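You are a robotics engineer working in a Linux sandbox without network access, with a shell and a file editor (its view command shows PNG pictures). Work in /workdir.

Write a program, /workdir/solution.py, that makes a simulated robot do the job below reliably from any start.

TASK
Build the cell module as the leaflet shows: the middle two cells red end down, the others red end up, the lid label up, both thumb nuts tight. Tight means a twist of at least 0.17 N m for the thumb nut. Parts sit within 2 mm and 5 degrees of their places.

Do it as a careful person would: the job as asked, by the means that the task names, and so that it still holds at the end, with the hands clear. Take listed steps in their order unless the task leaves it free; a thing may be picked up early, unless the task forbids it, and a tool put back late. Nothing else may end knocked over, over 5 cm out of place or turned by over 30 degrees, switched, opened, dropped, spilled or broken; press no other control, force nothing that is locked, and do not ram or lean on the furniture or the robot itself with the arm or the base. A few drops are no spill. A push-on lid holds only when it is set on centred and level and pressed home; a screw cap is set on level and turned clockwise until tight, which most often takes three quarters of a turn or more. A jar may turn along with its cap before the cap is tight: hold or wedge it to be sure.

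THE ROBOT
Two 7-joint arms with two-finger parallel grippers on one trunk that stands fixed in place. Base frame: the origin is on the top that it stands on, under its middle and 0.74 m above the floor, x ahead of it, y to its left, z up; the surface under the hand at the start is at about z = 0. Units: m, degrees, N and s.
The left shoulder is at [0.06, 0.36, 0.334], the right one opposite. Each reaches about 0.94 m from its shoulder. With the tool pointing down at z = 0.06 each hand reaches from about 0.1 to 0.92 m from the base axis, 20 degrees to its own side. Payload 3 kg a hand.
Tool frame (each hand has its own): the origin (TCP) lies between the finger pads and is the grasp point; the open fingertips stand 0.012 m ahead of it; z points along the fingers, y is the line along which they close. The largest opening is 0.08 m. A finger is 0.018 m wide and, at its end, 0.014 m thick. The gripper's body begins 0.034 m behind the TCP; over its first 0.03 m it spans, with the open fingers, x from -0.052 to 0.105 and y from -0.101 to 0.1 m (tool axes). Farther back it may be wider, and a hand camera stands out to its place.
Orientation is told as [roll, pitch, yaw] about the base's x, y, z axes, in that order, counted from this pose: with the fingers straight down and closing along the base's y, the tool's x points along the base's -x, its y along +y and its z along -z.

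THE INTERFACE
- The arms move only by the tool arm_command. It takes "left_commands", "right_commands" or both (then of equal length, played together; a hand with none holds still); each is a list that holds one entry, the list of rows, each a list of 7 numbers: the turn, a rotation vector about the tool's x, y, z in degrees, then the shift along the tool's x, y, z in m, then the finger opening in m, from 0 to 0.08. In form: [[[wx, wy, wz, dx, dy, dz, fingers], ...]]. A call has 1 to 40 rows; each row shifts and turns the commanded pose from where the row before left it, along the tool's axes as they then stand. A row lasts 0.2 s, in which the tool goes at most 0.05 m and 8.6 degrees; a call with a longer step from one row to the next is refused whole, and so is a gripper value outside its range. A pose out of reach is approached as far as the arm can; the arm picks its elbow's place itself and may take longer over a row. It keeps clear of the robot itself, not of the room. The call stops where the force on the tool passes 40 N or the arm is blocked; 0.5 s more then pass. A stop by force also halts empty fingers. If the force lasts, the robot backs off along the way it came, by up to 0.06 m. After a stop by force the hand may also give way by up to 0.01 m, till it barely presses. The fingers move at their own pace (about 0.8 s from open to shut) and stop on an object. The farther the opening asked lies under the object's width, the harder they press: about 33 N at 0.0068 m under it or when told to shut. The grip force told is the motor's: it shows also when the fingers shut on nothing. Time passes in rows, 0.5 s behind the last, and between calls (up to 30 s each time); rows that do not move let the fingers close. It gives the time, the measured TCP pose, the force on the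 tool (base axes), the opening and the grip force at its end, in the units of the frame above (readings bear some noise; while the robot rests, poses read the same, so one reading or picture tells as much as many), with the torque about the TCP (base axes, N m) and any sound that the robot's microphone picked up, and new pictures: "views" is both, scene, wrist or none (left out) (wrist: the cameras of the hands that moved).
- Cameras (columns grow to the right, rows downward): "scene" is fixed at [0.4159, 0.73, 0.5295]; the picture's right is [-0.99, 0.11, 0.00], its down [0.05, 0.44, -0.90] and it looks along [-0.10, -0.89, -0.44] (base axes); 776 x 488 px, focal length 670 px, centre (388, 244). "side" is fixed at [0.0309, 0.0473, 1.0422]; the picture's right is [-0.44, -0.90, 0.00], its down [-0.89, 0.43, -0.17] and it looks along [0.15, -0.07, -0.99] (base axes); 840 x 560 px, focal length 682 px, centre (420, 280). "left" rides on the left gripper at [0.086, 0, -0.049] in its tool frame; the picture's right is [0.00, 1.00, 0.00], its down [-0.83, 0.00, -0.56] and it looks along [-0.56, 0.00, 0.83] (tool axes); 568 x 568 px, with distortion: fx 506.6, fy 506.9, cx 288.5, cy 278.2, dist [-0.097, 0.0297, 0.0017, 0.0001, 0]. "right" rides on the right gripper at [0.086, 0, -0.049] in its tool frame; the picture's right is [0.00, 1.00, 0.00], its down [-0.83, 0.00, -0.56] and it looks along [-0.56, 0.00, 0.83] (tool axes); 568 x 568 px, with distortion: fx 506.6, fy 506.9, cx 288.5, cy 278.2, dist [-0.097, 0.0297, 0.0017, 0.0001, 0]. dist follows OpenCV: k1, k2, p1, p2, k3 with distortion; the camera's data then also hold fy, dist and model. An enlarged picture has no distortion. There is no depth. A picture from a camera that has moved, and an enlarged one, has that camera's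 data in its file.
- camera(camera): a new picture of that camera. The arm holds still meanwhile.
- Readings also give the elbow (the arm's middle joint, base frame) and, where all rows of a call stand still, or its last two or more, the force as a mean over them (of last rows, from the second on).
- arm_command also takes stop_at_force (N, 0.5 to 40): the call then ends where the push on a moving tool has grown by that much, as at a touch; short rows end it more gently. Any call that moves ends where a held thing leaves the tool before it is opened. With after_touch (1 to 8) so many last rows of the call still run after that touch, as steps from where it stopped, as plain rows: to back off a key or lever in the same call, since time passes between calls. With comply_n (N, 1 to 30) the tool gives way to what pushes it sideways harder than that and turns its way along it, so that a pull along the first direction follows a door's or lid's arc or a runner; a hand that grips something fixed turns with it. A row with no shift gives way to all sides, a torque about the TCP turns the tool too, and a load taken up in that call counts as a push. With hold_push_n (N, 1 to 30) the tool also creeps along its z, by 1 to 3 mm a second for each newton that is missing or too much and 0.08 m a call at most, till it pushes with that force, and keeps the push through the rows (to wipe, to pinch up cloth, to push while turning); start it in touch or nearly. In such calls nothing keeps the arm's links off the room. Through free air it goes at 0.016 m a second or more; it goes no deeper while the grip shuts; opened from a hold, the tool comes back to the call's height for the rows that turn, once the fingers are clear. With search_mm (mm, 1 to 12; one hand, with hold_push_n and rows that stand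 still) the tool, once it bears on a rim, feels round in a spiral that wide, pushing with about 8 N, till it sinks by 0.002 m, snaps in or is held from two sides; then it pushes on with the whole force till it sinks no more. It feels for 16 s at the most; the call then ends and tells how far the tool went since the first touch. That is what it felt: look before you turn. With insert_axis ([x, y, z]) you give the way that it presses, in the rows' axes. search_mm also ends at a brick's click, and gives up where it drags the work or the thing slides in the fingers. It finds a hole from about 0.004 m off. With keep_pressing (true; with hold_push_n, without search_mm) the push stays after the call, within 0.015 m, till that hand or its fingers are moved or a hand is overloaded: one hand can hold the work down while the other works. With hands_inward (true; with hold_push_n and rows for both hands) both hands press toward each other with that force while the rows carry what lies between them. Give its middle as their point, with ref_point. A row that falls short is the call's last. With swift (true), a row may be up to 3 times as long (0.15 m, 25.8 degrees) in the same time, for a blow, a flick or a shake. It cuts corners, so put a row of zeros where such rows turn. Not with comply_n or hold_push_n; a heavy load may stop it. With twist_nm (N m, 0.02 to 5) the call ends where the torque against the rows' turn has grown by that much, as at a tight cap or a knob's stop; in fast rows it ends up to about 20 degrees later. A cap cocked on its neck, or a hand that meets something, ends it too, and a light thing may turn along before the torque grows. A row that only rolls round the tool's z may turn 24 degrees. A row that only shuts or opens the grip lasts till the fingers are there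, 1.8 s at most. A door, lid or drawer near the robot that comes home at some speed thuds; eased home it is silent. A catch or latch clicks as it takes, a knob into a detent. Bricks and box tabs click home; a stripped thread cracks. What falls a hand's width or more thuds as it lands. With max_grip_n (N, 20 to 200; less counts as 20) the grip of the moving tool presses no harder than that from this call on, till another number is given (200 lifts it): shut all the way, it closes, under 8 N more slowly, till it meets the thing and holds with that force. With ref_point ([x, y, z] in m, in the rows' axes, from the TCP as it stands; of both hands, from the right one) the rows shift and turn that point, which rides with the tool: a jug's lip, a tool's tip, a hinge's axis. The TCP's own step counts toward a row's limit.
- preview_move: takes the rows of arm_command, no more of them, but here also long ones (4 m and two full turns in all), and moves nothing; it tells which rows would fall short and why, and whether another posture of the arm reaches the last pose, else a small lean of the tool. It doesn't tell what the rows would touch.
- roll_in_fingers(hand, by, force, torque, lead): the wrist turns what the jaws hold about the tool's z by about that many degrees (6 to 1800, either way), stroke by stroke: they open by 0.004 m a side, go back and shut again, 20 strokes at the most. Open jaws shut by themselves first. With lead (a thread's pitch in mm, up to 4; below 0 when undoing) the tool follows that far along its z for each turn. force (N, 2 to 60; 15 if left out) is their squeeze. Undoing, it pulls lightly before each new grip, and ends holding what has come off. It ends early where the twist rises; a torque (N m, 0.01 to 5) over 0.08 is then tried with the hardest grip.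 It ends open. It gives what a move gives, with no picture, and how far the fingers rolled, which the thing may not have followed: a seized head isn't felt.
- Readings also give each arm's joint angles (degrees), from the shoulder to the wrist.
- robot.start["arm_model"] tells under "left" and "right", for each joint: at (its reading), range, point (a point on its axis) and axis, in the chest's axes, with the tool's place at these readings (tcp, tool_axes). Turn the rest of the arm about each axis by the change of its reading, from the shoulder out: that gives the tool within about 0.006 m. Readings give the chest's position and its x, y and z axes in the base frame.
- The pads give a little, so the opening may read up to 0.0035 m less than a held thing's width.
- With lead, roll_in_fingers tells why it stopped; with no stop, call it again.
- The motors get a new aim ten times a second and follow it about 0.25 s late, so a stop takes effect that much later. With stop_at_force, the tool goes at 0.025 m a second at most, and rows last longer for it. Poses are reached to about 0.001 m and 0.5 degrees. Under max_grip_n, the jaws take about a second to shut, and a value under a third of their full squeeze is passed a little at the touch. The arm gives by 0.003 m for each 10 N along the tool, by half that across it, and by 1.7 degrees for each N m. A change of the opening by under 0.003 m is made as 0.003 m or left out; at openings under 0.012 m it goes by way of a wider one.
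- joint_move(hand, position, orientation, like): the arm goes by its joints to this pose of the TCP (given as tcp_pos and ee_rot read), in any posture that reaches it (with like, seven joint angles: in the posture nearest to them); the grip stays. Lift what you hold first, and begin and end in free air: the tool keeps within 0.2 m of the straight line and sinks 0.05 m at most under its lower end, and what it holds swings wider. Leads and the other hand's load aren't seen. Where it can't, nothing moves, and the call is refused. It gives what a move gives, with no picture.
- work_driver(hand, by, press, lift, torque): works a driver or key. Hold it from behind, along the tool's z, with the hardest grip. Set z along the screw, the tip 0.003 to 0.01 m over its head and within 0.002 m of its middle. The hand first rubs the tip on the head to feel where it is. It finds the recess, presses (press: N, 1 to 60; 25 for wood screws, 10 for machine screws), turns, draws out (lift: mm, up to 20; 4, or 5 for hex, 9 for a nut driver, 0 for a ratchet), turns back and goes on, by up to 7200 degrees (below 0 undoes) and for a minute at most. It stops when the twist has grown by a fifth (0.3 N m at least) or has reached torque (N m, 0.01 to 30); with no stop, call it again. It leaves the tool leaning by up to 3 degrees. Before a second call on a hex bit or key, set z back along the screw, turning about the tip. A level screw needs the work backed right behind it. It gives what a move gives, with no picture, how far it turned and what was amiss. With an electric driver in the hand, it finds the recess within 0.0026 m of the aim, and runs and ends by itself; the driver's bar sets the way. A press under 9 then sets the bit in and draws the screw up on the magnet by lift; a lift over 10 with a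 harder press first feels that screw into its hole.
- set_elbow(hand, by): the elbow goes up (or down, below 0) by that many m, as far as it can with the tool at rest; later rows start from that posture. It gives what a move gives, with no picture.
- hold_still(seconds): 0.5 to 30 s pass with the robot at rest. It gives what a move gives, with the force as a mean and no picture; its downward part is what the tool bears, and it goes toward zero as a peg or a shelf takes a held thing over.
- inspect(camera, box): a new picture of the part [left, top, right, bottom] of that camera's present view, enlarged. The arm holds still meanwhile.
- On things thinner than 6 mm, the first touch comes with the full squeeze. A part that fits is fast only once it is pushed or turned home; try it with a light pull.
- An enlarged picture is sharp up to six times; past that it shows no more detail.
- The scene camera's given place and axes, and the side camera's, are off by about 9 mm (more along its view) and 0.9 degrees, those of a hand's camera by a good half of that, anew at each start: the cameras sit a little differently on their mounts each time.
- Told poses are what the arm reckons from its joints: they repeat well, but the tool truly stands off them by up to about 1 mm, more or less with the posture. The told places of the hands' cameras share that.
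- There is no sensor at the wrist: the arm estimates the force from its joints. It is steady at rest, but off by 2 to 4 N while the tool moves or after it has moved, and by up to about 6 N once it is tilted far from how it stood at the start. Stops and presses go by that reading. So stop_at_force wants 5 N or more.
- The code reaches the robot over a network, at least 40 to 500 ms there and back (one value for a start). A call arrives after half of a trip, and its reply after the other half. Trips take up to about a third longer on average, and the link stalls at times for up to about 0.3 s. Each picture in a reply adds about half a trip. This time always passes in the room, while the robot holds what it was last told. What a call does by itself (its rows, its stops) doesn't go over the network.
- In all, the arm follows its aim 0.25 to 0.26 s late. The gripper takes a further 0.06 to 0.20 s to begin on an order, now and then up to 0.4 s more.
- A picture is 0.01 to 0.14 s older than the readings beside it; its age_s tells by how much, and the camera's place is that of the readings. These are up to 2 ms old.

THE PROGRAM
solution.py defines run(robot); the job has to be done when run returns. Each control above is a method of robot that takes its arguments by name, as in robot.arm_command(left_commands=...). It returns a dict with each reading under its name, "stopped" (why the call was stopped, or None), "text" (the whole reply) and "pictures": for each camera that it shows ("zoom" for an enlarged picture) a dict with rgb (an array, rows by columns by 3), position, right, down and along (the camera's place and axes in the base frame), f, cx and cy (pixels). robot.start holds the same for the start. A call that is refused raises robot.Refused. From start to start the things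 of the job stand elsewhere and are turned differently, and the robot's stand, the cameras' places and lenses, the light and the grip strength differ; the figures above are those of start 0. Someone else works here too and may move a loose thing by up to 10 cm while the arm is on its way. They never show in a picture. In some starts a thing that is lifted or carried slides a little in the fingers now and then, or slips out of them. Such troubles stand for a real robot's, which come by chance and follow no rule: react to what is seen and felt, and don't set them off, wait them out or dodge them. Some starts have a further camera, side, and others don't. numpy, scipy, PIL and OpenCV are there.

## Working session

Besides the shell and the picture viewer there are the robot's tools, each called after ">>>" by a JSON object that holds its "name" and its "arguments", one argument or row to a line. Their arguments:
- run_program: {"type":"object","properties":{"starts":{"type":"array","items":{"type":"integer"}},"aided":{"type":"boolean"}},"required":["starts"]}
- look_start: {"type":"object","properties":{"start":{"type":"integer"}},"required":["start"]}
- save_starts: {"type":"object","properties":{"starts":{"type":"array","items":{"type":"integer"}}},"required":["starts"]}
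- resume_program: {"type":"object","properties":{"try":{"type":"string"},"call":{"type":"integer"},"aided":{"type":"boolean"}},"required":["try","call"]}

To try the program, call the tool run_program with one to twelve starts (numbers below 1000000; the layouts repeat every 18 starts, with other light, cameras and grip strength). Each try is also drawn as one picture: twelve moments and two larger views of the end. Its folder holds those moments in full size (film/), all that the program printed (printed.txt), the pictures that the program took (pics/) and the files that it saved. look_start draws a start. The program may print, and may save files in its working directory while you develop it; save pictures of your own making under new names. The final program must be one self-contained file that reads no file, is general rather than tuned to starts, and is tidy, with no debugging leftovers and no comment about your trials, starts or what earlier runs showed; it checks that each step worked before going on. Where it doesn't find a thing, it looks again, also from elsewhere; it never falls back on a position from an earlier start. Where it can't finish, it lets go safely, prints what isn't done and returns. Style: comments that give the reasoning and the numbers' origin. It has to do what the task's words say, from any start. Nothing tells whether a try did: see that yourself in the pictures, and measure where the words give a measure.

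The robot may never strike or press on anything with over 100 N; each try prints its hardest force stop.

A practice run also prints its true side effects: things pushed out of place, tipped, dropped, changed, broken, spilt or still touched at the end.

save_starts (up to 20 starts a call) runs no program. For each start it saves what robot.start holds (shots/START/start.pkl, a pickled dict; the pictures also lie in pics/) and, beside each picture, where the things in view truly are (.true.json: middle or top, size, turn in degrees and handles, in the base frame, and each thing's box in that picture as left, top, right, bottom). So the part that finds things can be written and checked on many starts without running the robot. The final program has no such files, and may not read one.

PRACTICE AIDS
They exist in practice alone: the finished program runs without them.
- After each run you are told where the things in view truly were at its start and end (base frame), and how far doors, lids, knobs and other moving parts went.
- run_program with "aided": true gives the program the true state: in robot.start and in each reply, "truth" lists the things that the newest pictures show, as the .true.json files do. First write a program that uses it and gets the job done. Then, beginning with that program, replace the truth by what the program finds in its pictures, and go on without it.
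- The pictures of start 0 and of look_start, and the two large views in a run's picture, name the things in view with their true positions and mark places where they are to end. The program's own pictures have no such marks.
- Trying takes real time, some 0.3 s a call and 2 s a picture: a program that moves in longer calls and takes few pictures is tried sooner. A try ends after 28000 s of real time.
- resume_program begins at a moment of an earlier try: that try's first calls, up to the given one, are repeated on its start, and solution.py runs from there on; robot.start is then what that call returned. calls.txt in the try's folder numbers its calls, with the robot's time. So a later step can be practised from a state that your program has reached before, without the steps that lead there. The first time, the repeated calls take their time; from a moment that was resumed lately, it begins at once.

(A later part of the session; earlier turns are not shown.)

```bash
cd /workdir && cat src/p4* src/p5*
```

```text
# ---------------------------------------------------------------- what lies where

LYING = turn(1, np.pi / 2)
# How each kind can rest on a surface: its axes, its origin's height, and the headings to try.
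RESTS = {"cell": [(np.eye(3), 0.035, [0]), (FLIP, 0.035, [0]), (LYING, 0.0105, range(0, 360, 15))],
         "nut": [(np.eye(3), 0, [0])],
         "plate": [(np.eye(3), 0, range(0, 180, 15))],
         "lid": [(np.eye(3), 0, range(0, 180, 15))],
         "case": [(np.eye(3), 0, range(-90, 90, 15))]}
RESTING = np.array([0.005, 0.005, 0.0003, 1e-4, 1e-4, 5 * DEG])      # a resting thing only slides and spins
HOLE_FLOOR = 0.006       # cells in the block stand this much higher


def spun(thing, angle):
    return thing.at(pose(thing.place, turn(2, angle) @ thing.frame[:3, :3]))


def make_robot(arms):
    """The robot's fixed parts, which hide some of the table: the trunk's foot and the arms' columns."""
    kind = Kind("robot", GREY)
    kind.barrel(0, 0, 47, 0, 60, GREY)
    kind.body(-10, 0, 175, 65, 55, 97, GREY)
    for arm in arms.values():
        x, y, _ = arm.foot / MM
        kind.barrel(x, y, 75, 0, 330, GREY)
        kind.body(x - 75, y, 160, 190, 0, 90, GREY)
    return Thing(kind, np.eye(4))


class UnseenRoom:
    """What is allowed for before the first look round: a leaflet anywhere ahead, and walls as near as
    they can be, which is just beyond the arms as they stand or the room that they need to turn in."""

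    def __init__(self, rig):
        spheres = [arm.spheres(rig.joints(hand), finger_spheres(0.08)) for hand, arm in rig.arms.items()]
        far = max(0.62, *((centres[:, 0] + radii).max() for centres, radii, _ in spheres))
        wide = max(0.51, *((np.abs(centres[:, 1]) + radii).max() for centres, radii, _ in spheres))
        right = max(0.51, (spheres[1][1] - spheres[1][0][:, 1]).max())
        self.solids = [box((0.3, -3, -1), (3, 3, 0.29)), box((far, -3, -1), (3, 3, 3)),
                       box((-3, -3, -1), (3, -right, 3)), box((-3, wide, -1), (3, 3, 3))]


class Room:
    """The table's open part, and what stands round it: leaflets and walls. Mapped in cells of 1 cm."""
    CORNER, CELLS, STEP = np.array([-0.3, -1.4, 0.0]), (130, 260, 50), 0.01

    def __init__(self, views):
        x, y, z = (low + self.STEP * np.arange(count) for low, count in zip(self.CORNER, self.CELLS))
        points = np.stack(np.meshgrid(x, y, [0], indexing="ij"), -1)[:, :, 0]
        bare = np.zeros(points.shape[:2], np.uint8)
        for view in views:
            pixels = view.project(points)
            shown = view.shows(pixels) & ((points - view.eye) @ view.camera[:3, 2] > 0)
            u, v = pixels[shown].astype(int).T
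            bare[shown] |= cv2.erode((view.colours == WOOD).astype(np.uint8), np.ones((5, 5)))[v, u]
        bare = cv2.morphologyEx(bare, cv2.MORPH_OPEN, np.ones((3, 3)))
        # No part hides a square of 15 cm, so what does is a leaflet, a wall or the table's end.
        hidden = cv2.morphologyEx(1 - bare, cv2.MORPH_OPEN, np.ones((15, 15)))
        self.open = cv2.dilate(hidden, np.ones((5, 5))) * (1 - bare) == 0
        # The leaflets are 0.265 high and lean away from the robot by 30 degrees; take 0.28 and 27.
        ahead = ~self.open & (x > 0.25)[:, None]
        height = np.minimum(0.28, np.cumsum(ahead, 0) * self.STEP / np.tan(27 * DEG)) * ahead
        height = cv2.dilate(height, np.ones((1, 5)))      # one that stands askew also leans sideways
        self.field = distance_transform_edt(z >= height[..., None]) * self.STEP - 0.008

        def table_end(places, shown):
            """Where most rows of the map that reach farthest leave the table."""
            ends = np.where(shown, places, -np.inf).max(1)
            return np.median(ends[ends > ends.max() - 0.08])

        # A wall is taken to stand wherever the table ends, or is lost from sight, ahead and at the sides.
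        self.solids = [self, box((table_end(x, bare.T), -3, -1), (3, 3, 3), 0.012),
                       box((-3, -3, -1), (3, -table_end(-y, bare), 3), 0.012),
                       box((-3, table_end(y, bare), -1), (3, 3, 3), 0.012)]
        self.points = points[cv2.erode(self.open.astype(np.uint8), np.ones((9, 9))) > 0]

    def is_open(self, point):
        i, j = np.round((point[:2] - self.CORNER[:2]) / self.STEP).astype(int)
        return 0 <= i < self.CELLS[0] and 0 <= j < self.CELLS[1] and self.open[i, j]

    def distance(self, points):
        return map_coordinates(self.field, ((points - self.CORNER) / self.STEP).T, order=1, mode="nearest")


class Scene:
    """The loose things, kept up to date from each new picture."""

    def __init__(self, arms, room):
        self.robot, self.room, self.things = make_robot(arms), room, []
        self.kinds = [CASE, LID, PLATE, CELL, NUT]      # those that are looked for
        self.bearing = 0.0       # the case's last heading: its ends look alike, but are filled in turn

    def build_up(self, seats):
        """From now on the case is taken to carry the parts of these seats."""
        self.kinds[0] = CASE
        for seat in seats:
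            self.kinds[0] = self.kinds[0].carrying(seat.kind, seat.now)
        for case in self.all("case"):
            case.kind = self.kinds[0]

    def all(self, name):
        return sorted((thing for thing in self.things if thing.kind.name == name), key=lambda thing: -thing.trust)

    def beside(self, thing, held=None):
        return [other for other in (self.robot, held, *self.things) if other is not None and other is not thing]

    @contextlib.contextmanager
    def without(self, thing, *instead):
        things = self.things
        self.things = [other for other in things if other is not thing] + list(instead)
        yield
        self.things = things

    def settled(self, thing):
        """An upright cell stands on the table, unless it is in the block."""
        if not is_upright_cell(thing):
            return thing
        in_block = any((np.abs(apply(inv(block.frame), thing.place[None])[0, :2]) < (0.07, 0.043)).all()
                       for block in self.all("block"))
        return thing.at(raised(thing.frame, 0.035 + HOLE_FLOOR * in_block - thing.place[2]))

    def home_in(self, view, thing, others, reach):
        """Closes in on a thing from a guess: by its colours first, by its edges last."""
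        turns = not spins_freely(thing)
        best = view.match(thing, others, reach)
        for angle in (8 * DEG, 4 * DEG, 2 * DEG):
            reach = max(reach / 3, 0.002)
            guess = self.settled(best.thing)
            best = max((view.match(spun(guess, a), others, reach) for a in ((0, -angle, angle) if turns else (0,))),
                       key=lambda match: match.score)
        if best.score < 0.3:
            return best
        thing, support = refine([view], best.thing, others, RESTING)
        return replace(view.match(thing, others), support=support)

    def update(self, view, held=None, colours=(GREY, ORANGE, GREEN, BRASS)):
        """Follows the known things that should show in this view, then looks for new ones."""
        for case in self.all("case")[:1]:
            self.bearing = heading(case.frame)
        for thing in sorted(self.things, key=lambda thing: np.linalg.norm(thing.place - view.eye)):
            others = self.beside(thing, held)
            if thing.kind is BLOCK or view.match(thing, others).seen < 0.6:
                continue
            found = self.home_in(view, thing, others, min(0.02, 0.004 + 2 * thing.error))
            if found.seen > 0.5 and believable(found):
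                self.adopt(thing, found, view)
            elif view.match(thing, others).seen > 0.8:
                self.things.remove(thing)
        for colour in colours:
            self.discover(view, [kind for kind in self.kinds if kind.colour == colour], held)
        self.follow_block(view, held)

    def adopt(self, thing, found, view):
        # A place is good to about 1.5 % of the distance that it was seen from; of a part, to less.
        error = 0.015 * np.linalg.norm(thing.place - view.eye) / found.seen ** 2
        if error < 1.3 * thing.error or np.linalg.norm(found.thing.place - thing.place) > error + thing.error:
            thing.frame, thing.error = found.thing.frame, error
        thing.trust += found.score * found.support

    def discover(self, view, kinds, held):
        """Tries the kinds on each patch of their colour that no known thing accounts for."""
        left = cv2.medianBlur((view.colours == kinds[0].colour).astype(np.uint8), 3)[::2, ::2].copy()

        def strike(things):
            v, u = np.nonzero(left)
            if len(u):
                rays = view.rays(2 * np.c_[u, v])
                left[v, u] = np.isinf(view.depth(rays, things, 0.003)) & (rays[:, 2] < -0.2)

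        strike([thing for thing in self.beside(None, held) if thing.kind is not BLOCK])
        width = cv2.distanceTransform(np.pad(left, 1), cv2.DIST_L2, 5)[1:-1, 1:-1]
        v, u = np.nonzero((width > 1.5) & (width == cv2.dilate(width, np.ones((9, 9)))))
        for k in np.argsort(-width[v, u]):
            pixel = 2 * np.array([u[k], v[k]])
            spot = view.ground(pixel, 0.02)[0]
            half_width = 2 * width[v[k], u[k]] / view.scale(spot)
            if (not left[v[k], u[k]] or not 0.004 < half_width < 0.055 or view.scale(spot) < 650
                    or not self.room.is_open(spot)):
                continue
            cv2.circle(left, (int(u[k]), int(v[k])), int(2 * width[v[k], u[k]]), 0, -1)
            others, trials = self.beside(None, held), []
            for kind in kinds:
                for axes, height, headings in RESTS[kind.name]:
                    middle = height + kind.corners[:, 2].mean() * 0.5
                    place = (*view.ground(pixel, middle)[0, :2], height)
                    yaws = np.array(headings) * DEG + self.bearing * (kind.name == "case")
                    guesses = [Thing(kind, pose(place, turn(2, yaw) @ axes)) for yaw in yaws]
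                    rough = max((view.match(guess, others, 0.7 * kind.radius) for guess in guesses),
                                key=lambda match: match.score)
                    if rough.score > 0.35 and rough.on_table > 0.2:
                        trials.append(self.home_in(view, rough.thing, others, 0.01))
            best = max(trials, key=lambda match: match.score * match.support, default=None)
            if best and best.score > 0.62 and best.support > 0.3 and best.seen > 0.7 and best.on_table > 0.4:
                self.adopt(best.thing, best, view)
                self.things.append(best.thing)
                strike([best.thing])

    def follow_block(self, view, held):
        """The block has the table's colour, so it is told by the cells in its holes and by its edges."""
        cells = [thing for thing in self.things if is_upright_cell(thing)]
        block = next(iter(self.all("block")), None)
        others, guesses = self.beside(block, held), [block] if block else []
        if len(cells) > 1:
            holes, places = np.c_[np.array(HOLES) * MM, np.zeros(6)], np.array([(*c.place[:2], 0) for c in cells])
            frames = np.array([pose(places[a], turn(2, np.arctan2(*(places[b] - places[a])[1::-1])))
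                               @ inv(pose(p, turn(2, np.arctan2(*(q - p)[1::-1]))))
                               for a, b in itertools.combinations(range(len(cells)), 2)
                               for p, q in itertools.permutations(holes, 2)])
            misses = cdist(apply(frames, holes).reshape(-1, 3), places).reshape(len(frames), 6, -1).min(1)
            filled = np.maximum(0, 1 - (misses / 0.012) ** 2).sum(1)
            for k in np.argsort(-filled)[:12]:
                if filled[k] > max(1.5, filled.max() - 0.5):
                    guesses.append(Thing(BLOCK, frames[k]))
        fits = [refine([view], guess, others, RESTING, reaches=(8, 5, 3, 2)) for guess in guesses
                if view.shows(view.project(guess.place), 20)]
        found, support = max(fits, key=lambda fit: fit[1], default=(None, 0))
        if support > 0.35:
            if not block:
                self.things.append(block := found)
            self.adopt(block, Match(found, 1, 1, 1, support), view)


def believable(match):
    return match.score > 0.5 and match.support > 0.2


# ---------------------------------------------------------------- driving the robot

class Setback(Exception):
    """A step did not work out; the caller looks again and decides anew."""


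class NoWay(Setback):
    """The robot refused a move, and stayed where it was."""


class Rig:
    """The robot's controls in terms of poses. Each hand's commanded pose is tracked in aim."""

    def __init__(self, robot):
        self.robot, self.now = robot, robot.start
        self.arms = {hand: Arm(hand, robot.start) for hand in HANDS}
        self.aim = {hand: self.tool(hand) for hand in HANDS}
        self.opening = dict.fromkeys(HANDS, 0.08)

    def tool(self, hand):
        axes = Rotation.from_euler("xyz", self.now[hand + "_ee_rot"], degrees=True).as_matrix()
        return pose(self.now[hand + "_tcp_pos"], axes @ FINGERS_DOWN)

    def joints(self, hand):
        return self.arms[hand].joints(self.now[hand + "_joint angles"])

    def width(self, hand):
        return self.now[hand + "_opening"]

    def is_at(self, hand, q):
        return np.abs(self.joints(hand) - q).max() < 1.5 * DEG

    def twist(self, hand):
        return self.now[hand + "_torque"][2]

    def rest(self):
        self.now = self.robot.hold_still(seconds=0.5)

    def picture(self, hand):
        self.rest()
        return self.robot.camera(camera=hand)["pictures"][hand]

    def play(self, hand, poses, **options):
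        """Plays one row, of 0.2 s, for each pose. Returns why the tool didn't get there, if it didn't."""
        at, rows = self.aim[hand], []
        for goal in poses:
            # Rows are taken to 0.1 mm, so each one also makes up for the rounding of the one before.
            step = inv(at) @ goal
            twist, shift = Rotation.from_matrix(step[:3, :3]).as_rotvec(degrees=True).round(1), step[:3, 3].round(4)
            at = at @ nudge(np.r_[shift, twist * DEG])
            rows.append(np.r_[twist, shift, self.opening[hand]].tolist())
        for first in range(0, len(rows), 40):
            try:
                self.now = self.robot.arm_command(**{hand + "_commands": [rows[first:first + 40]]}, **options)
            except self.robot.Refused as refusal:
                self.aim[hand] = self.tool(hand)
                raise NoWay(f"a move was refused: {refusal}") from None
            if self.now["stopped"]:
                break
        fault = self.now["stopped"] or (None if alike(self.tool(hand), at, 0.012, 4 * DEG) else "it fell short")
        self.aim[hand] = self.tool(hand) if fault or "commanded pose is now" in self.now["text"] else at
        return fault

    def glide(self, hand, *goals, speed=0.12, **options):
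        legs = [between(a, b, 0.2 * speed, 8 * DEG)[1:] for a, b in zip([self.aim[hand], *goals], goals)]
        return self.play(hand, np.concatenate(legs), **options)

    def roll(self, hand, angle, feed=0.0):
        """Turns the tool about its z and feeds it along that; such rows may turn by 24 degrees."""
        shares = np.linspace(0, 1, int(abs(angle) / (23 * DEG)) + 2)[1:]
        return self.play(hand, self.aim[hand] @ pose(np.outer(shares, UP * feed), turn(2, shares * angle)))

    def grip(self, hand, opening):
        self.opening[hand] = opening
        self.play(hand, [self.aim[hand]])

    def swing(self, hand, path):
        """Moves by the joints through the postures of a path."""
        arm = self.arms[hand]
        for a, b in zip(path, path[1:]):
            # joint_move leaves the straight joint line if the tool strays or sags, so cut such moves up.
            for parts in range(1, 9):
                tcp = arm.frames(np.linspace(a, b, 8 * parts + 1))[-1][:, :3, 3]
                pieces = [tcp[8 * k:8 * k + 9] for k in range(parts)]
                if all(np.linalg.norm(p - np.linspace(p[0], p[-1], 9), axis=1).max() < 0.15
                       and p[:, 2].min() > min(p[0, 2], p[-1, 2]) - 0.035 for p in pieces):
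                    break
            for q in np.linspace(a, b, parts + 1)[1:]:
                goal = arm.frames(q)[-1]
                angles = Rotation.from_matrix(goal[:3, :3] @ FINGERS_DOWN).as_euler("xyz", degrees=True)
                try:
                    reply = self.robot.joint_move(hand=hand, position=goal[:3, 3].tolist(),
                                                  orientation=angles.tolist(), like=arm.reading(q).tolist())
                except self.robot.Refused as refusal:
                    raise NoWay(f"a move was refused: {refusal}") from None
                self.now, self.aim[hand] = reply, goal
                if reply["stopped"]:
                    self.rest()
                    self.aim[hand] = self.tool(hand)
                    raise Setback(f"a move was stopped: {reply['stopped']}")
```

```bash
cd /workdir && cat src/p6*
```

```text
# ---------------------------------------------------------------- choosing grasps and postures

@dataclass(eq=False)
class Seat:
    """Where a part belongs in the case's frame, and heights above that: where it meets its pocket
    or the posts, and where it may be let go."""
    name: str
    kind: Kind
    frame: np.ndarray
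    entry: float
    drops: tuple
    turned: float = 0.0      # of a nut: how far it has been screwed on

    @property
    def now(self):
        """Where the part should be by now."""
        return raised(self.frame, max(0, THREAD - PITCH * self.turned / (2 * np.pi)) * (self.kind is NUT))


PITCH, THREAD = 0.001, 0.006      # a nut takes the thread 6 mm above the lid and sinks 1 mm a turn


def leaflet_seats():
    """The seats in the leaflet's order.

    A cell is let go 18 mm deep in its pocket, since the fingers must stay above its neighbours.
    """
    cells = [Seat(f"cell {k + 1}", CELL, pose(np.array([x, y, 38.5]) * MM, FLIP if x == 0 else np.eye(3)),
                  0.04, (0.022, 0.03)) for k, (x, y) in enumerate(POCKETS)]
    slabs = [Seat(f"the {kind.name}", kind, pose(UP * z), 0.1025 - z, (0.0,))
             for kind, z in ((PLATE, 0.0735), (LID, 0.0815))]
    nuts = [Seat(f"nut {k + 1}", NUT, pose((x * MM, 0, 0.0935)), 0.009, (THREAD,)) for k, x in enumerate(POST_X)]
    return cells + slabs + nuts


@dataclass
class Stand:
    """A way to work at one spot: tool poses from aloft down to the work, and both arms' postures."""
    hand: str
    tools: np.ndarray
    q: np.ndarray
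    park: np.ndarray
    cost: float
    sweep: float = 0.0       # how far the tool can then turn clockwise

    @property
    def work(self):
        return self.tools[-1]


OTHER = dict(zip(HANDS, HANDS[::-1]))
# An idle arm folds up over its foot. If the other one has to reach round it, it turns away or stands up.
PARKS = np.array([[a, -30, 0, -100, 0, 70, 45] for a in (0, 25, -25)]
                 + [[a, -20, 0, -35, 0, 90, 45] for a in (0, 45, -45, 90, -90)]) * DEG
# A lean of the tool costs accuracy, so it is used only where the upright tool doesn't fit.
LEANS = np.array([0, 10, -10, 20, -20, 30, 40, 50]) * DEG
SPINS = np.arange(0, 360, 15) * DEG
SWEEPS = np.array([270, 180, 120, 75, 50]) * DEG      # strokes for a nut, the longest that fits first


def open_for(kind, placing=False):
    """The opening that leaves a thing some room: less is needed to let go than to come down round it."""
    return kind.width + (0.007 if placing else 0.016)


def spins(kind):
    return SPINS if kind.is_round else np.array([0, np.pi])


def low_over(spot, floor, yaw, lean):
    """A tool pose whose fingertips' lower corner stays 1.5 mm above a floor."""
    return tool_pose((*spot[:2], floor + 0.0015 + 0.012 * np.cos(lean) + 0.009 * abs(np.sin(lean))), yaw, lean)


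def grasps(thing, seat):
    """Groups of tool poses that take a thing, best first. The poses of a group all give the same hold.

    With no seat, it is only to be slid about. The case is taken by a post, or else by the slab on them.
    """
    kind, place = thing.kind, thing.place
    floor = apply(thing.frame, kind.corners)[:, 2].min() + 0.0735 * (kind.name == "case")

    def along(by, yaws, lean):
        return [low_over(place - by * turn(2, yaw)[:, 0], floor, yaw, lean) for yaw in yaws]

    if is_upright_cell(thing):
        # Taken 7 mm under its top end, it can go deep into a pocket between other cells.
        for lean in np.r_[LEANS, 60 * DEG, 70 * DEG]:
            yield [tool_pose(place + UP * 0.028, yaw, lean) for yaw in SPINS]
    elif kind is CELL:
        lengthwise = np.arctan2(*thing.frame[1::-1, 2])
        if seat:
            # A lying cell is taken near the end that is to be on top, with the camera on that side.
            for lean in np.array([-20, -10, 0]) * DEG:
                yield along(0.024, [lengthwise + np.pi * (seat.frame[2, 2] > 0)], lean)
        else:
            for lean, by, end in itertools.product(LEANS, (0, 0.024), (0, np.pi)):
                yield along(by, [lengthwise + end], lean)
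    elif kind is NUT:
        for lean in LEANS:
            yield along(0, SPINS, lean)
    elif kind.width == CASE.width:
        for lean, x, askew in itertools.product(LEANS, POST_X, SPINS[::2]):
            yield [thing.frame @ tool_pose((x * MM, 0, 0.075), askew, lean)]
    else:
        choices = itertools.product(np.array([0, 15, -15, 30, -30, 42, -42, 48, -48]) * MM, LEANS)
        for by, lean in sorted(choices, key=lambda c: abs(c[0] - 0.002) / 0.015 + abs(c[1]) / (10 * DEG)):
            yield along(by, heading(thing.frame) + spins(kind), lean)


NO_LOAD = Thing(NUT, pose((0, 0, -0.02)))      # stands in for a load where there is none: it adds no size


def descent(tool, load=NO_LOAD):
    """Tool poses straight down to this one, from where hand and load clear all clutter by 1 cm."""
    shape = np.vstack([HAND_SPHERES, finger_spheres(0.08)])
    low = (apply(tool, shape[:, :3])[:, 2] - shape[:, 3]).min()
    rise = CLUTTER + 0.01 - min(low, apply(tool @ load.frame, load.kind.corners)[:, 2].min())
    return np.array([raised(tool, by) for by in np.linspace(max(rise, 0.02), 0, int(max(rise, 0) / 0.03) + 2)])


def turning(sweep):
    """What follows a tool pose in a stroke of the wrist."""
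    return lambda tool: tool @ pose(axes=turn(2, np.linspace(0, sweep, int(sweep / (15 * DEG)) + 1)[1:]))


def load_spheres(load):
    """Spheres that wrap a thing, in the frame that it is given in."""
    low, high = load.kind.corners[0], load.kind.corners[-1]
    counts = np.ceil((high - low) / 0.025).astype(int)
    cells = [np.linspace(a, b, 2 * n + 1)[1::2] for a, b, n in zip(low, high, counts)]
    centres = apply(load.frame, np.array(list(itertools.product(*cells))))
    return np.c_[centres, np.full(len(centres), 0.013)]


class Chooser:
    """Decides which hand does a step, and how. A load is a thing given in the tool's frame."""

    def __init__(self, rig, scene):
        self.rig, self.scene, self.barred = rig, scene, []

    def planner(self, hand, other_q):
        arms = self.rig.arms
        return Planner(arms[hand], arms[OTHER[hand]], other_q, self.scene.room.solids)

    def stand(self, hand, chains, opening, solids, then=None, hasty=False):
        """The best of some descents that the arm can make, or None. With hasty, any that will do.

        then gives the tool poses that must be able to follow a descent's last one.
        """
        rig, fingers, solids = self.rig, finger_spheres(opening), [table(), *solids]
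        barred = [stand.work for stand in self.barred if stand.hand == hand]
        chains = [chain for chain in chains if not any(alike(chain[-1], work, 0.01, 20 * DEG) for work in barred)]
        crowded = chains and np.linalg.norm((chains[0][-1, :3, 3] - rig.arms[OTHER[hand]].foot)[:2]) < 0.35
        parked = [k for k, park in enumerate(PARKS) if rig.is_at(OTHER[hand], park)]
        for k in dict.fromkeys([*parked, *range(len(PARKS) if crowded else 1)]):
            park = PARKS[k]
            if k and self.planner(OTHER[hand], PARKS[0]).gap(park[None], finger_spheres(0.08), [])[0] < 0.01:
                continue
            planner, found = self.planner(hand, park), []
            for chain in chains:
                tools = np.concatenate([chain, then(chain[-1])]) if then else chain
                if planner.hand_gap(tools, fingers, solids).min() < 0:
                    continue
                posture = planner.posture(tools, fingers, solids, rig.joints(hand))
                if posture:
                    room = planner.hand_gap(tools, fingers, solids[1:]).min()
                    cost = posture[0] + 2 * max(0, 1 - room / 0.012) + 0.5 * (k > 0)
                    found.append(Stand(hand, chain, posture[1], park, cost))
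                    if hasty:
                        break
            if found:
                return min(found, key=lambda stand: stand.cost)
        return None

    def placing(self, hand, load, frame, solids, sweep=0.0, hasty=False):
        """How a hand can bring its load down to a pose, turned in any way that comes to the same."""
        tools = [pose(frame[:3, 3], turn(2, angle) @ frame[:3, :3]) @ inv(load.frame) for angle in spins(load.kind)]
        stand = self.stand(hand, [descent(tool, load) for tool in tools], open_for(load.kind, True), solids,
                           turning(sweep), hasty)
        return stand and replace(stand, sweep=sweep)

    def seating(self, hand, load, seat, case, solids, sweeps=SWEEPS, hasty=False):
        """How a hand can bring its load to a seat. A nut needs an upright tool with room to turn."""
        if load.kind is NUT and load.frame[2, 2] > -np.cos(5 * DEG):
            return None
        sweeps = (0,) if load.kind is not NUT else sweeps[-1:] if hasty else sweeps
        for drop, sweep in itertools.product(seat.drops, sweeps):
            stand = self.placing(hand, load, raised(case.frame @ seat.frame, drop), solids, sweep, hasty=hasty)
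            if stand:
                return stand
        return None

    def holds(self, hands, thing, seat):
        """Yields, hold by hold and best first, the stands from which the hands can take a thing so."""
        solids = self.scene.beside(thing)[1:] + [replace(thing, error=0)] * (thing.kind.name == "case")
        for tools in grasps(thing, seat):
            chains = [descent(tool, thing.seen_from(tool)) for tool in tools]
            yield filter(None, (self.stand(hand, chains, open_for(thing.kind), solids) for hand in hands))

    def can_hold(self, hands, thing, gone=None):
        with self.scene.without(gone):
            return any(itertools.chain.from_iterable(self.holds(hands, thing, None)))

    def picking(self, hands, thing, seat, onward, groups=None):
        """How to lift a thing so that onward(hand, load) finds a way on."""
        for stands in itertools.islice(self.holds(hands, thing, seat), groups):
            found = []
            for stand in stands:
                load = thing.seen_from(stand.work)
                # A slab that is held by an end swings down between the pads.
                after = np.abs(load.place[0]) < 0.036 and onward(stand.hand, load)
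                if after:
                    found.append(replace(stand, cost=stand.cost + after.cost))
            if found:
                return min(found, key=lambda stand: stand.cost)
        return None

    def direct(self, hands, thing, seat, case, gone=None):
        """A pick from which a thing can go straight on to its seat. It may be a thought-of move of gone."""
        with self.scene.without(gone):
            solids = self.scene.beside(thing)[1:]
            return self.picking(hands, thing, seat,
                                lambda hand, load: self.seating(hand, load, seat, case, solids, hasty=True),
                                groups=None if thing.kind is CELL else 1 if thing.kind is NUT else 14)

    def dragging(self, hands, thing, serves):
        """How to slide a thing over the table to a pose that serves: a stand, and the thing's way."""
        solids = self.scene.beside(thing)[1:]
        stands = list(itertools.islice(itertools.chain.from_iterable(self.holds(hands, thing, None)), 8))
        spots = (frame for frame in itertools.islice(self.free_spots(thing, solids), 200)
                 if self.slides(thing, frame, solids))
        for frame in itertools.islice(spots, 24 if stands else 0):
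            way = between(thing.frame, frame)
            for first in stands:
                load = thing.seen_from(first.work)
                onward = np.concatenate([way @ inv(load.frame), descent(frame @ inv(load.frame), load)[::-1]])
                stand = self.stand(first.hand, [first.tools], open_for(thing.kind), solids, lambda _: onward)
                if stand:
                    break
            if stand and serves(Thing(thing.kind, frame, 0)):
                return stand, way
        return None

    def pushing(self, hands, thing, serves):
        """How to push a thing to a pose that serves: a stand behind it, and the tool's shift from there.

        Pushed square on and through its middle by the flat of the shut fingers, it keeps its heading.
        """
        solids = self.scene.beside(thing)[1:]
        for distance, side in itertools.product(np.arange(0.04, 0.2, 0.03), SPINS[::6]):
            ahead = unit(turn(2, side) @ thing.frame[:3, 1] * (1, 1, 0))
            frame = pose(distance * ahead) @ thing.frame
            if not self.slides(thing, frame, solids):
                continue
            # The fingers, 9 to 14 mm thick that way, come down 20 mm behind it and push a little too far.
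            back = ((apply(thing.frame, thing.kind.corners) - thing.place) @ ahead).min() - 0.02
            shift, yaws = pose((distance + 0.02) * ahead), np.arctan2(*ahead[1::-1]) + SPINS[::6]
            stands = (self.stand(hand, [descent(low_over(thing.place + back * ahead, 0, yaw, lean)) for yaw in yaws], 0,
                                 solids, lambda tool: np.r_[between(tool, shift @ tool), descent(shift @ tool)[::-1]])
                      for lean in LEANS for hand in hands)
            if (stand := next(filter(None, stands), None)) and serves(Thing(thing.kind, frame, 0)):
                return stand, shift
        return None

    def room_round(self, thing, frames, solids):
        """The room that a thing would have at each of some poses."""
        shape = load_spheres(thing.at(np.eye(4)))
        return least_gap([*solids, self.scene.robot, *self.scene.room.solids], apply(frames, shape[:, :3]), shape[:, 3])

    def slides(self, thing, frame, solids):
        """Whether a thing's straight way over the table to a pose is free."""
        room = self.room_round(thing, between(thing.frame, frame), solids)
        return room.min() >= min(0.004, room[0]) and room[-1] > 0.01 and frame[0, 3] > 0.03

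    def free_spots(self, thing, solids):
        """Poses on the bare table, near that of a thing, with room round them; the roomiest first."""
        points = self.scene.room.points[::3] + UP * thing.place[2]
        points = points[(np.linalg.norm(points - thing.place, axis=1) < 0.4) & (points[:, 0] > 0.1)]
        yaws = np.repeat([0] if spins_freely(thing) else np.arange(-60, 91, 30) * DEG, len(points))
        frames = pose(np.resize(points, (len(yaws), 3)), turn(2, yaws) @ thing.frame[:3, :3])
        # The arms have the most freedom well clear of their own columns and of the trunk.
        columns = [arm.foot for arm in self.rig.arms.values()] + [np.zeros(3)]
        cramped = np.maximum(0, 0.26 - cdist(frames[:, :3, 3], columns).min(1))
        room, chosen = self.room_round(thing, frames, solids), []
        cost = (0.15 * np.linalg.norm(frames[:, :3, 3] - thing.place, axis=1) + 0.01 * np.abs(yaws)
                - np.minimum(room, 0.04) + 0.3 * cramped)
        for k in np.argsort(cost):
            if room[k] > 0.01 and not any(alike(frames[k], frame, 0.035, 40 * DEG) for frame in chosen):
                chosen.append(frames[k])
                yield frames[k]

    def workable(self, hands, case, seats):
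        """Whether some hand can serve each seat in its best hold, and turn a nut by half a turn at a time."""
        solids = [thing for thing in self.scene.things if thing.kind.name not in ("case", "cell")]
        for seat in seats:
            part = Thing(seat.kind, seat.frame)
            load = part.seen_from(next(grasps(part, seat))[0])
            if not any(self.seating(hand, load, seat, case, [case, *solids], [np.pi], True) for hand in hands):
                return False
        return True

    def viewpoint(self, hands, point, distance, yaws, leans=(0, 20 * DEG), upward=0.0):
        """A stand whose camera has a point at some distance, upward (an angle) of the picture's middle."""
        seen = apply(MOUNT, distance * np.array([[0, -np.sin(upward), np.cos(upward)]]))[0]
        for lean in leans:
            tools = [tool_pose(point, yaw, lean) @ pose(-seen) for yaw in yaws]
            found = [self.stand(hand, [tool[None] for tool in tools], 0.08, []) for hand in hands]
            if any(found):
                return min(filter(None, found), key=lambda stand: stand.cost)
        return None
```

```bash
cd /workdir && sed -n 1,330p src/p7*
```

```text
# ---------------------------------------------------------------- the job

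class GiveUp(Exception):
    """The job can't be finished."""


# A load can only move in the pads' plane: it slides down, and it swings if it is held off its middle.
HELD = np.array([0.0003, 0.0002, 0.003, 0.2 * DEG, 3 * DEG, 0.2 * DEG])
SEATED = np.array([0.002, 0.002, 0.004, 1 * DEG, 1 * DEG, 2 * DEG])
TIGHT = 0.17      # N m, from the task
TOUCH = 9      # N: a guarded move ends here, clear of the 2 to 4 N by which the force reading wanders


class Job:
    def __init__(self, robot):
        self.rig = Rig(robot)
        self.lenses = {hand: Lens(robot.start["pictures"][hand]) for hand in HANDS}
        self.scene = Scene(self.rig.arms, UnseenRoom(self.rig))
        self.choose = Chooser(self.rig, self.scene)
        self.seats, self.filled, self.done = leaflet_seats(), [], []
        self.hands = []                      # those whose camera is calibrated
        self.busy, self.load = "right", None
        self.way_in = dict.fromkeys(HANDS, [])      # each arm's last path
        self.origin = np.eye(4)              # where the load was taken from
        self.good_place = np.eye(4)          # where the case stood when the room round it was last checked
        self.last_seen = {}                  # for each kind, where to begin a search for it

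    # ---- moving

    def travel(self, hand, q):
        """Takes an arm to a posture. If the robot refuses, it tries other ways, then backs out first."""
        rig = self.rig
        at_tool = finger_spheres(rig.width(hand))
        if self.load and hand == self.busy:
            at_tool = np.vstack([at_tool, load_spheres(self.load)])
        for attempt in range(5):
            if rig.is_at(hand, q):
                return
            planner = self.choose.planner(hand, rig.joints(OTHER[hand]))
            if attempt == 2:
                back = [rig.joints(hand), *self.way_in[hand][-2::-1]]
                if all(planner.gap(np.linspace(a, b, 20), at_tool, [table(0.1)]).min() > -0.01
                       for a, b in zip(back, back[1:])):
                    with contextlib.suppress(NoWay):
                        rig.swing(hand, back)
            if path := planner.route(rig.joints(hand), q, at_tool, attempt in (0, 2)):
                with contextlib.suppress(NoWay):
                    rig.swing(hand, path)
                    self.way_in[hand] = path
                    return
        raise NoWay("no free way was found")

    def go(self, stand):
        """Takes up a stand's first pose. One that turns out to be out of bounds isn't chosen again."""
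        hand, other = stand.hand, OTHER[stand.hand]
        try:
            # An arm moves only while the other one is parked.
            if not (self.rig.is_at(other, stand.park) or any(self.rig.is_at(hand, park) for park in PARKS)):
                self.travel(hand, PARKS[0])
            self.travel(other, stand.park)
            self.travel(hand, stand.q)
        except Setback:
            self.choose.barred.append(stand)
            raise

    def move(self, hand, *goals, **options):
        fault = self.rig.glide(hand, *goals, **options)
        if fault:
            raise Setback(f"a move was stopped: {fault}")

    def rise(self, hand):
        """Lifts a hand, and what it holds, straight up out of the clutter."""
        load = self.load if self.load and hand == self.busy else NO_LOAD
        top = descent(self.rig.aim[hand], load)[0]
        if top[2, 3] - self.rig.aim[hand][2, 3] > 0.021:
            self.move(hand, top, speed=0.1)

    # ---- looking

    def snap(self, hand):
        picture = self.rig.picture(hand)
        return View(picture, self.rig.tool(hand), self.rig.width(hand), self.lenses[hand])

    def look(self, hand):
        view, held = self.snap(hand), None
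        if self.load and hand == self.busy:
            self.check_hold()
            held = self.see_load(view)
        self.scene.update(view, held)
        return view, held

    def check_hold(self):
        if abs(self.rig.width(self.busy) - self.load.kind.width) > 0.004:
            raise Setback(f"the {self.load.kind.name} is not in the fingers")

    def see_load(self, view):
        """Measures how the load sits in the fingers. One picture can't tell a shift along the line of
        sight, so a change is put down to what its weight can do: a slide down and a swing."""
        load, others = self.load, self.scene.all("case")
        down = unit(np.cross(view.tool[:3, 1], np.cross(-UP, view.tool[:3, 1])))
        pads = pose(view.tool[:3, 3], np.stack([np.cross(view.tool[:3, 1], down), view.tool[:3, 1], down], 1))

        def fit(slide, swing, spread):
            guess = pads @ pose(UP * slide, turn(1, swing)) @ inv(pads) @ view.tool @ load.frame
            held, support = refine([view], Thing(load.kind.held, guess), others, spread, (8, 5, 3, 2), pads)
            return held.frame, support * view.match(load.at(held.frame), others).score ** 2

        # The edges are only good to some 0.5 mm, so a change has to fit clearly better to be believed.
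        frame, worth = fit(0, 0, HELD * (0.1, 1, 0.01, 1, 0.003, 1))
        changes = [([0], HELD * (0.3, 1, 1, 1, 0.003, 1)), (np.arange(-24, 25, 6) * DEG, HELD)]
        if load.kind is CELL and abs(load.frame[0, 2]) > np.sin(35 * DEG):
            changes = [([0], HELD * (1, 1, 1, 1, 0.003, 1))]      # seen end on, a cell shows no swing
        for swings, spread in changes:
            if worth < 0.6:
                tries = itertools.product(np.arange(0, 13, 3) * MM, swings)
                other, better = max((fit(*change, spread) for change in tries), key=lambda found: found[1])
                # On a thing as small as a nut, that much edge error feigns a swing of up to 5 degrees.
                feigned = load.kind is NUT and len(swings) > 1 and apart(other, frame)[1] < 5 * DEG
                if better > 1.15 * worth + 0.03 and not feigned:
                    frame, worth = other, better
                    load.frame = inv(view.tool) @ frame
        load.trust = worth
        return load.at(view.tool @ load.frame)

    def observe(self, point, distance, yaws=SPINS[::2], leans=(0, 20 * DEG)):
        """Looks at a point, if some hand can. A slab in the fingers leaves only the picture's top free."""
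        hands = [self.busy] if self.load else self.hands
        upward = 20 * DEG if self.load and self.load.kind in SLABS else 0
        stand = self.choose.viewpoint(hands, point, distance * (1.3 if upward else 1), yaws, leans, upward)
        if stand:
            self.go(stand)
            return self.look(stand.hand)[0]
        return None

    def find(self, name, fits=lambda thing: True):
        """The known things of a kind. If there are none, it looks round, from where one was last."""
        def known():
            return [thing for thing in self.scene.all(name) if fits(thing)]

        def spots():
            centre, points = self.last_seen.get(name, self.last_seen["case"]), self.scene.room.points
            points = points[np.linalg.norm(points - self.last_seen["case"], axis=1) < 0.6]
            yield centre
            for _ in range(2):
                visited = []
                for point in points[np.argsort(np.linalg.norm(points - centre, axis=1))]:
                    if all(np.linalg.norm(point - other) > 0.22 for other in visited):
                        visited.append(point)
                        yield point

        for spot in spots():
            if known():
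                break
            # Each look comes from another side, since things hide one another.
            self.observe(spot, 0.36, DICE.choice(SPINS) + SPINS[:12:2])
        if not known():
            raise GiveUp(f"no {name} was found")
        self.last_seen[name] = known()[0].place * (1, 1, 0)
        return known()

    def case(self):
        return self.find("case")[0]

    def see_case(self, view, held):
        """The case as this very view has it, even if only an end of it shows beside the load."""
        known = self.scene.all("case")
        if not known:
            raise Setback("the case is not where it was")
        case = known[0]
        others = self.scene.beside(case, held)
        if view.match(case, others).seen > 0.05:
            found, support = refine([view], case, others, RESTING, (10, 6, 4, 3, 2))
            if support < 0.3 or view.match(found, others).score < 0.5:
                self.scene.things.remove(case)
                raise Setback("the case is not where it was")
            case.frame = found.frame
        return case

    # ---- getting to know the table

    def survey(self):
        """Each hand looks all round from high up; then the cameras are calibrated and the map is drawn."""
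        rig, scene, views = self.rig, self.scene, []
        for hand in HANDS:
            self.move(hand, pose((-0.05, 0, max(0, 0.4 - rig.aim[hand][2, 3]))) @ rig.aim[hand])
        for hand, aside in (("right", 0.03), ("left", -0.16)):
            spot = tool_pose(rig.arms[hand].foot + (0.31, aside, 0.42), 0)
            stand = self.choose.stand(hand, [spot[None]], 0.08, [])
            if not stand:
                raise GiveUp("there is no room to look round")
            own, arm = [], rig.arms[hand]
            # Five pictures, each of some 70 degrees of the table, cover the circle.
            for last in (arm.low[6] + arm.high[6]) / 2 + np.arange(140, -141, -70) * DEG:
                self.go(replace(stand, q=np.r_[stand.q[:6], last]))
                own.append(self.snap(hand))
            self.lenses[hand].balance(own)
            views += own
        scene.room, scene.things = Room(views), []
        for view in views:
            scene.update(view, colours=(GREY, ORANGE))
        self.hands, self.last_seen["case"] = list(HANDS), np.array([0.25, 0, 0])
        self.case()
        self.hands = []
        for hand in HANDS[::-1]:
            views += self.calibrate(hand, [view for view in views if view.lens is self.lenses[hand]])
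        if not self.hands:
            raise Setback("no camera could be calibrated")
        for view in views:
            view.aim()
        scene.room, scene.things = Room(views[:10]), []
        for view in views:
            if any(view.lens is self.lenses[hand] for hand in self.hands):
                scene.update(view)
        return True

    def calibrate(self, hand, round_views):
        """Fits a camera's mount to views of one large part from several sides, and gives those views.

        The fit is best where the part stood, so that is put on the tool's axis, where the work will be.
        The far views from the look round give the lever that fixes the camera's heading.
        """
        scene, lens = self.scene, self.lenses[hand]
        for target in scene.all("case")[:1] + scene.all("plate")[:1] + scene.all("lid")[:1]:
            middle, stands = apply(target.frame, target.kind.corners).mean(0), []
            for side, distance in zip(SPINS[::6], (0.22, 0.28, 0.22, 0.28)):
                on_axis = np.arccos(MOUNT[2, 2]) - np.arcsin(MOUNT[0, 3] / distance)
                yaws = side + SPINS[:3] - SPINS[1]
                stands.append(self.choose.viewpoint([hand], middle, distance, yaws, (0,), on_axis)
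                              or self.choose.viewpoint([hand], middle, distance, yaws)
                              or self.choose.viewpoint([hand], middle, 0.34, side + SPINS[:5] - SPINS[2]))
            stands, near = sorted(filter(None, stands), key=lambda stand: stand.q[6]), []
            for stand in stands if len(stands) > 2 else []:
                with contextlib.suppress(NoWay):
                    self.go(stand)
                    near.append(self.snap(hand))
            views, sightings = [], []
            for view in near + [view for view in round_views if view.shows(view.project(middle), 60)]:
                # An uncalibrated camera misjudges the height too.
                seen = scene.home_in(view, target, [scene.robot], 0.03).thing
                seen, support = refine([view], seen, [scene.robot], SEATED * 4, (12, 8, 5, 3, 2))
                if support > 0.35:
                    views.append(view)
                    sightings.append(seen)
            if len(set(near) & set(views)) > 2 and refine(views, target, [scene.robot], RESTING * (3, 3, 1, 1, 1, 1),
                                                          (2, 3, 2, 2), sightings=sightings)[1] > 0.5:
                self.hands.append(hand)
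                return near
            lens.fix = np.zeros(6)
            for view in round_views:
                view.aim()
        return []

    # ---- picking and placing

    def reach_for(self, thing, stand, opening):
        """Brings the fingers down at a thing, as a last look from above has it."""
        rig, hand = self.rig, stand.hand
        planned, self.busy = thing.frame, hand
        self.last_seen[thing.kind.name] = thing.place * (1, 1, 0)
        rig.grip(hand, opening)
        self.go(stand)
        self.look(hand)
        if thing not in self.scene.things or np.linalg.norm(thing.place - planned[:3, 3]) > 0.012:
            raise Setback(f"the {thing.kind.name} is not where it was")
        tools = descent(thing.frame @ inv(planned) @ stand.work, thing.at(inv(stand.work) @ planned))
        self.check_room(stand, tools, finger_spheres(opening), self.scene.beside(thing)[1:])
        self.move(hand, tools[0])
        if rig.glide(hand, tools[-1], stop_at_force=TOUCH) and rig.tool(hand)[2, 3] > tools[-1][2, 3] + 0.003:
            self.choose.barred.append(stand)
            raise Setback(f"the fingers met something on the way to the {thing.kind.name}")

    def take(self, thing, stand):
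        """Closes the fingers on a thing where it lies."""
        load = thing.seen_from(stand.work)
        self.reach_for(thing, stand, open_for(thing.kind))
        self.load, self.origin = load, thing.frame
        self.scene.things.remove(thing)
        self.rig.grip(stand.hand, 0)
        self.check_hold()

    def pick(self, thing, stand):
        self.take(thing, stand)
        self.rise(stand.hand)
        self.check_hold()

    def drag(self, thing, stand, way):
        """Slides a thing over the table. It stops short, with no harm, if it runs into something."""
        self.take(thing, stand)
        try:
            self.rig.glide(stand.hand, *way[1:] @ inv(self.load.frame), stop_at_force=2 * TOUCH)
        finally:
            self.leave()

    def push(self, thing, stand, shift):
        rig, hand = self.rig, stand.hand
        self.reach_for(thing, stand, 0)
        start, back = rig.aim[hand], pose(-0.008 * unit(shift[:3, 3]))
        rig.glide(hand, shift @ start, stop_at_force=2 * TOUCH)
        self.move(hand, back @ rig.aim[hand])
        thing.frame, thing.error = rig.aim[hand] @ inv(start) @ thing.frame, 0.008
        self.rise(hand)
        self.look(hand)

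    def check_room(self, stand, tools, at_tool, things):
        if self.choose.planner(stand.hand, stand.park).hand_gap(tools, at_tool, things).min() < -0.002:
            raise Setback("a closer look shows too little room for the hand")

    def let_go(self):
        hand, kind, self.load = self.busy, self.load.kind, None
        self.rig.grip(hand, open_for(kind, True))
        self.rise(hand)

    def leave(self):
        """Lets go of a load that rests on something, and looks how it stands."""
        kind, frame = self.load.kind, self.rig.tool(self.busy) @ self.load.frame
        axes, height, _ = max(RESTS[kind.name], key=lambda rest: rest[0][2] @ frame[2, :3])
        frame = pose((*frame[:2, 3], height), turn(2, heading(frame @ pose(axes=axes.T))) @ axes)
        self.scene.things.append(self.scene.settled(Thing(kind, frame, 0.004)))
        self.last_seen[kind.name] = frame[:3, 3] * (1, 1, 0)
        self.let_go()
        self.look(self.busy)

    def fetch(self, seat):
        """Takes a part for a seat. If no hold on it can seat it, it is first moved to where one can."""
        case, choose, hands = self.case(), self.choose, self.hands
        parts = self.find(seat.kind.name, lambda thing: thing.frame[2, 2] * seat.frame[2, 2] > -0.5
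                          and np.linalg.norm(thing.place - case.place) < 0.8)
        # Standing cells go before lying ones, which can serve either way up.
```

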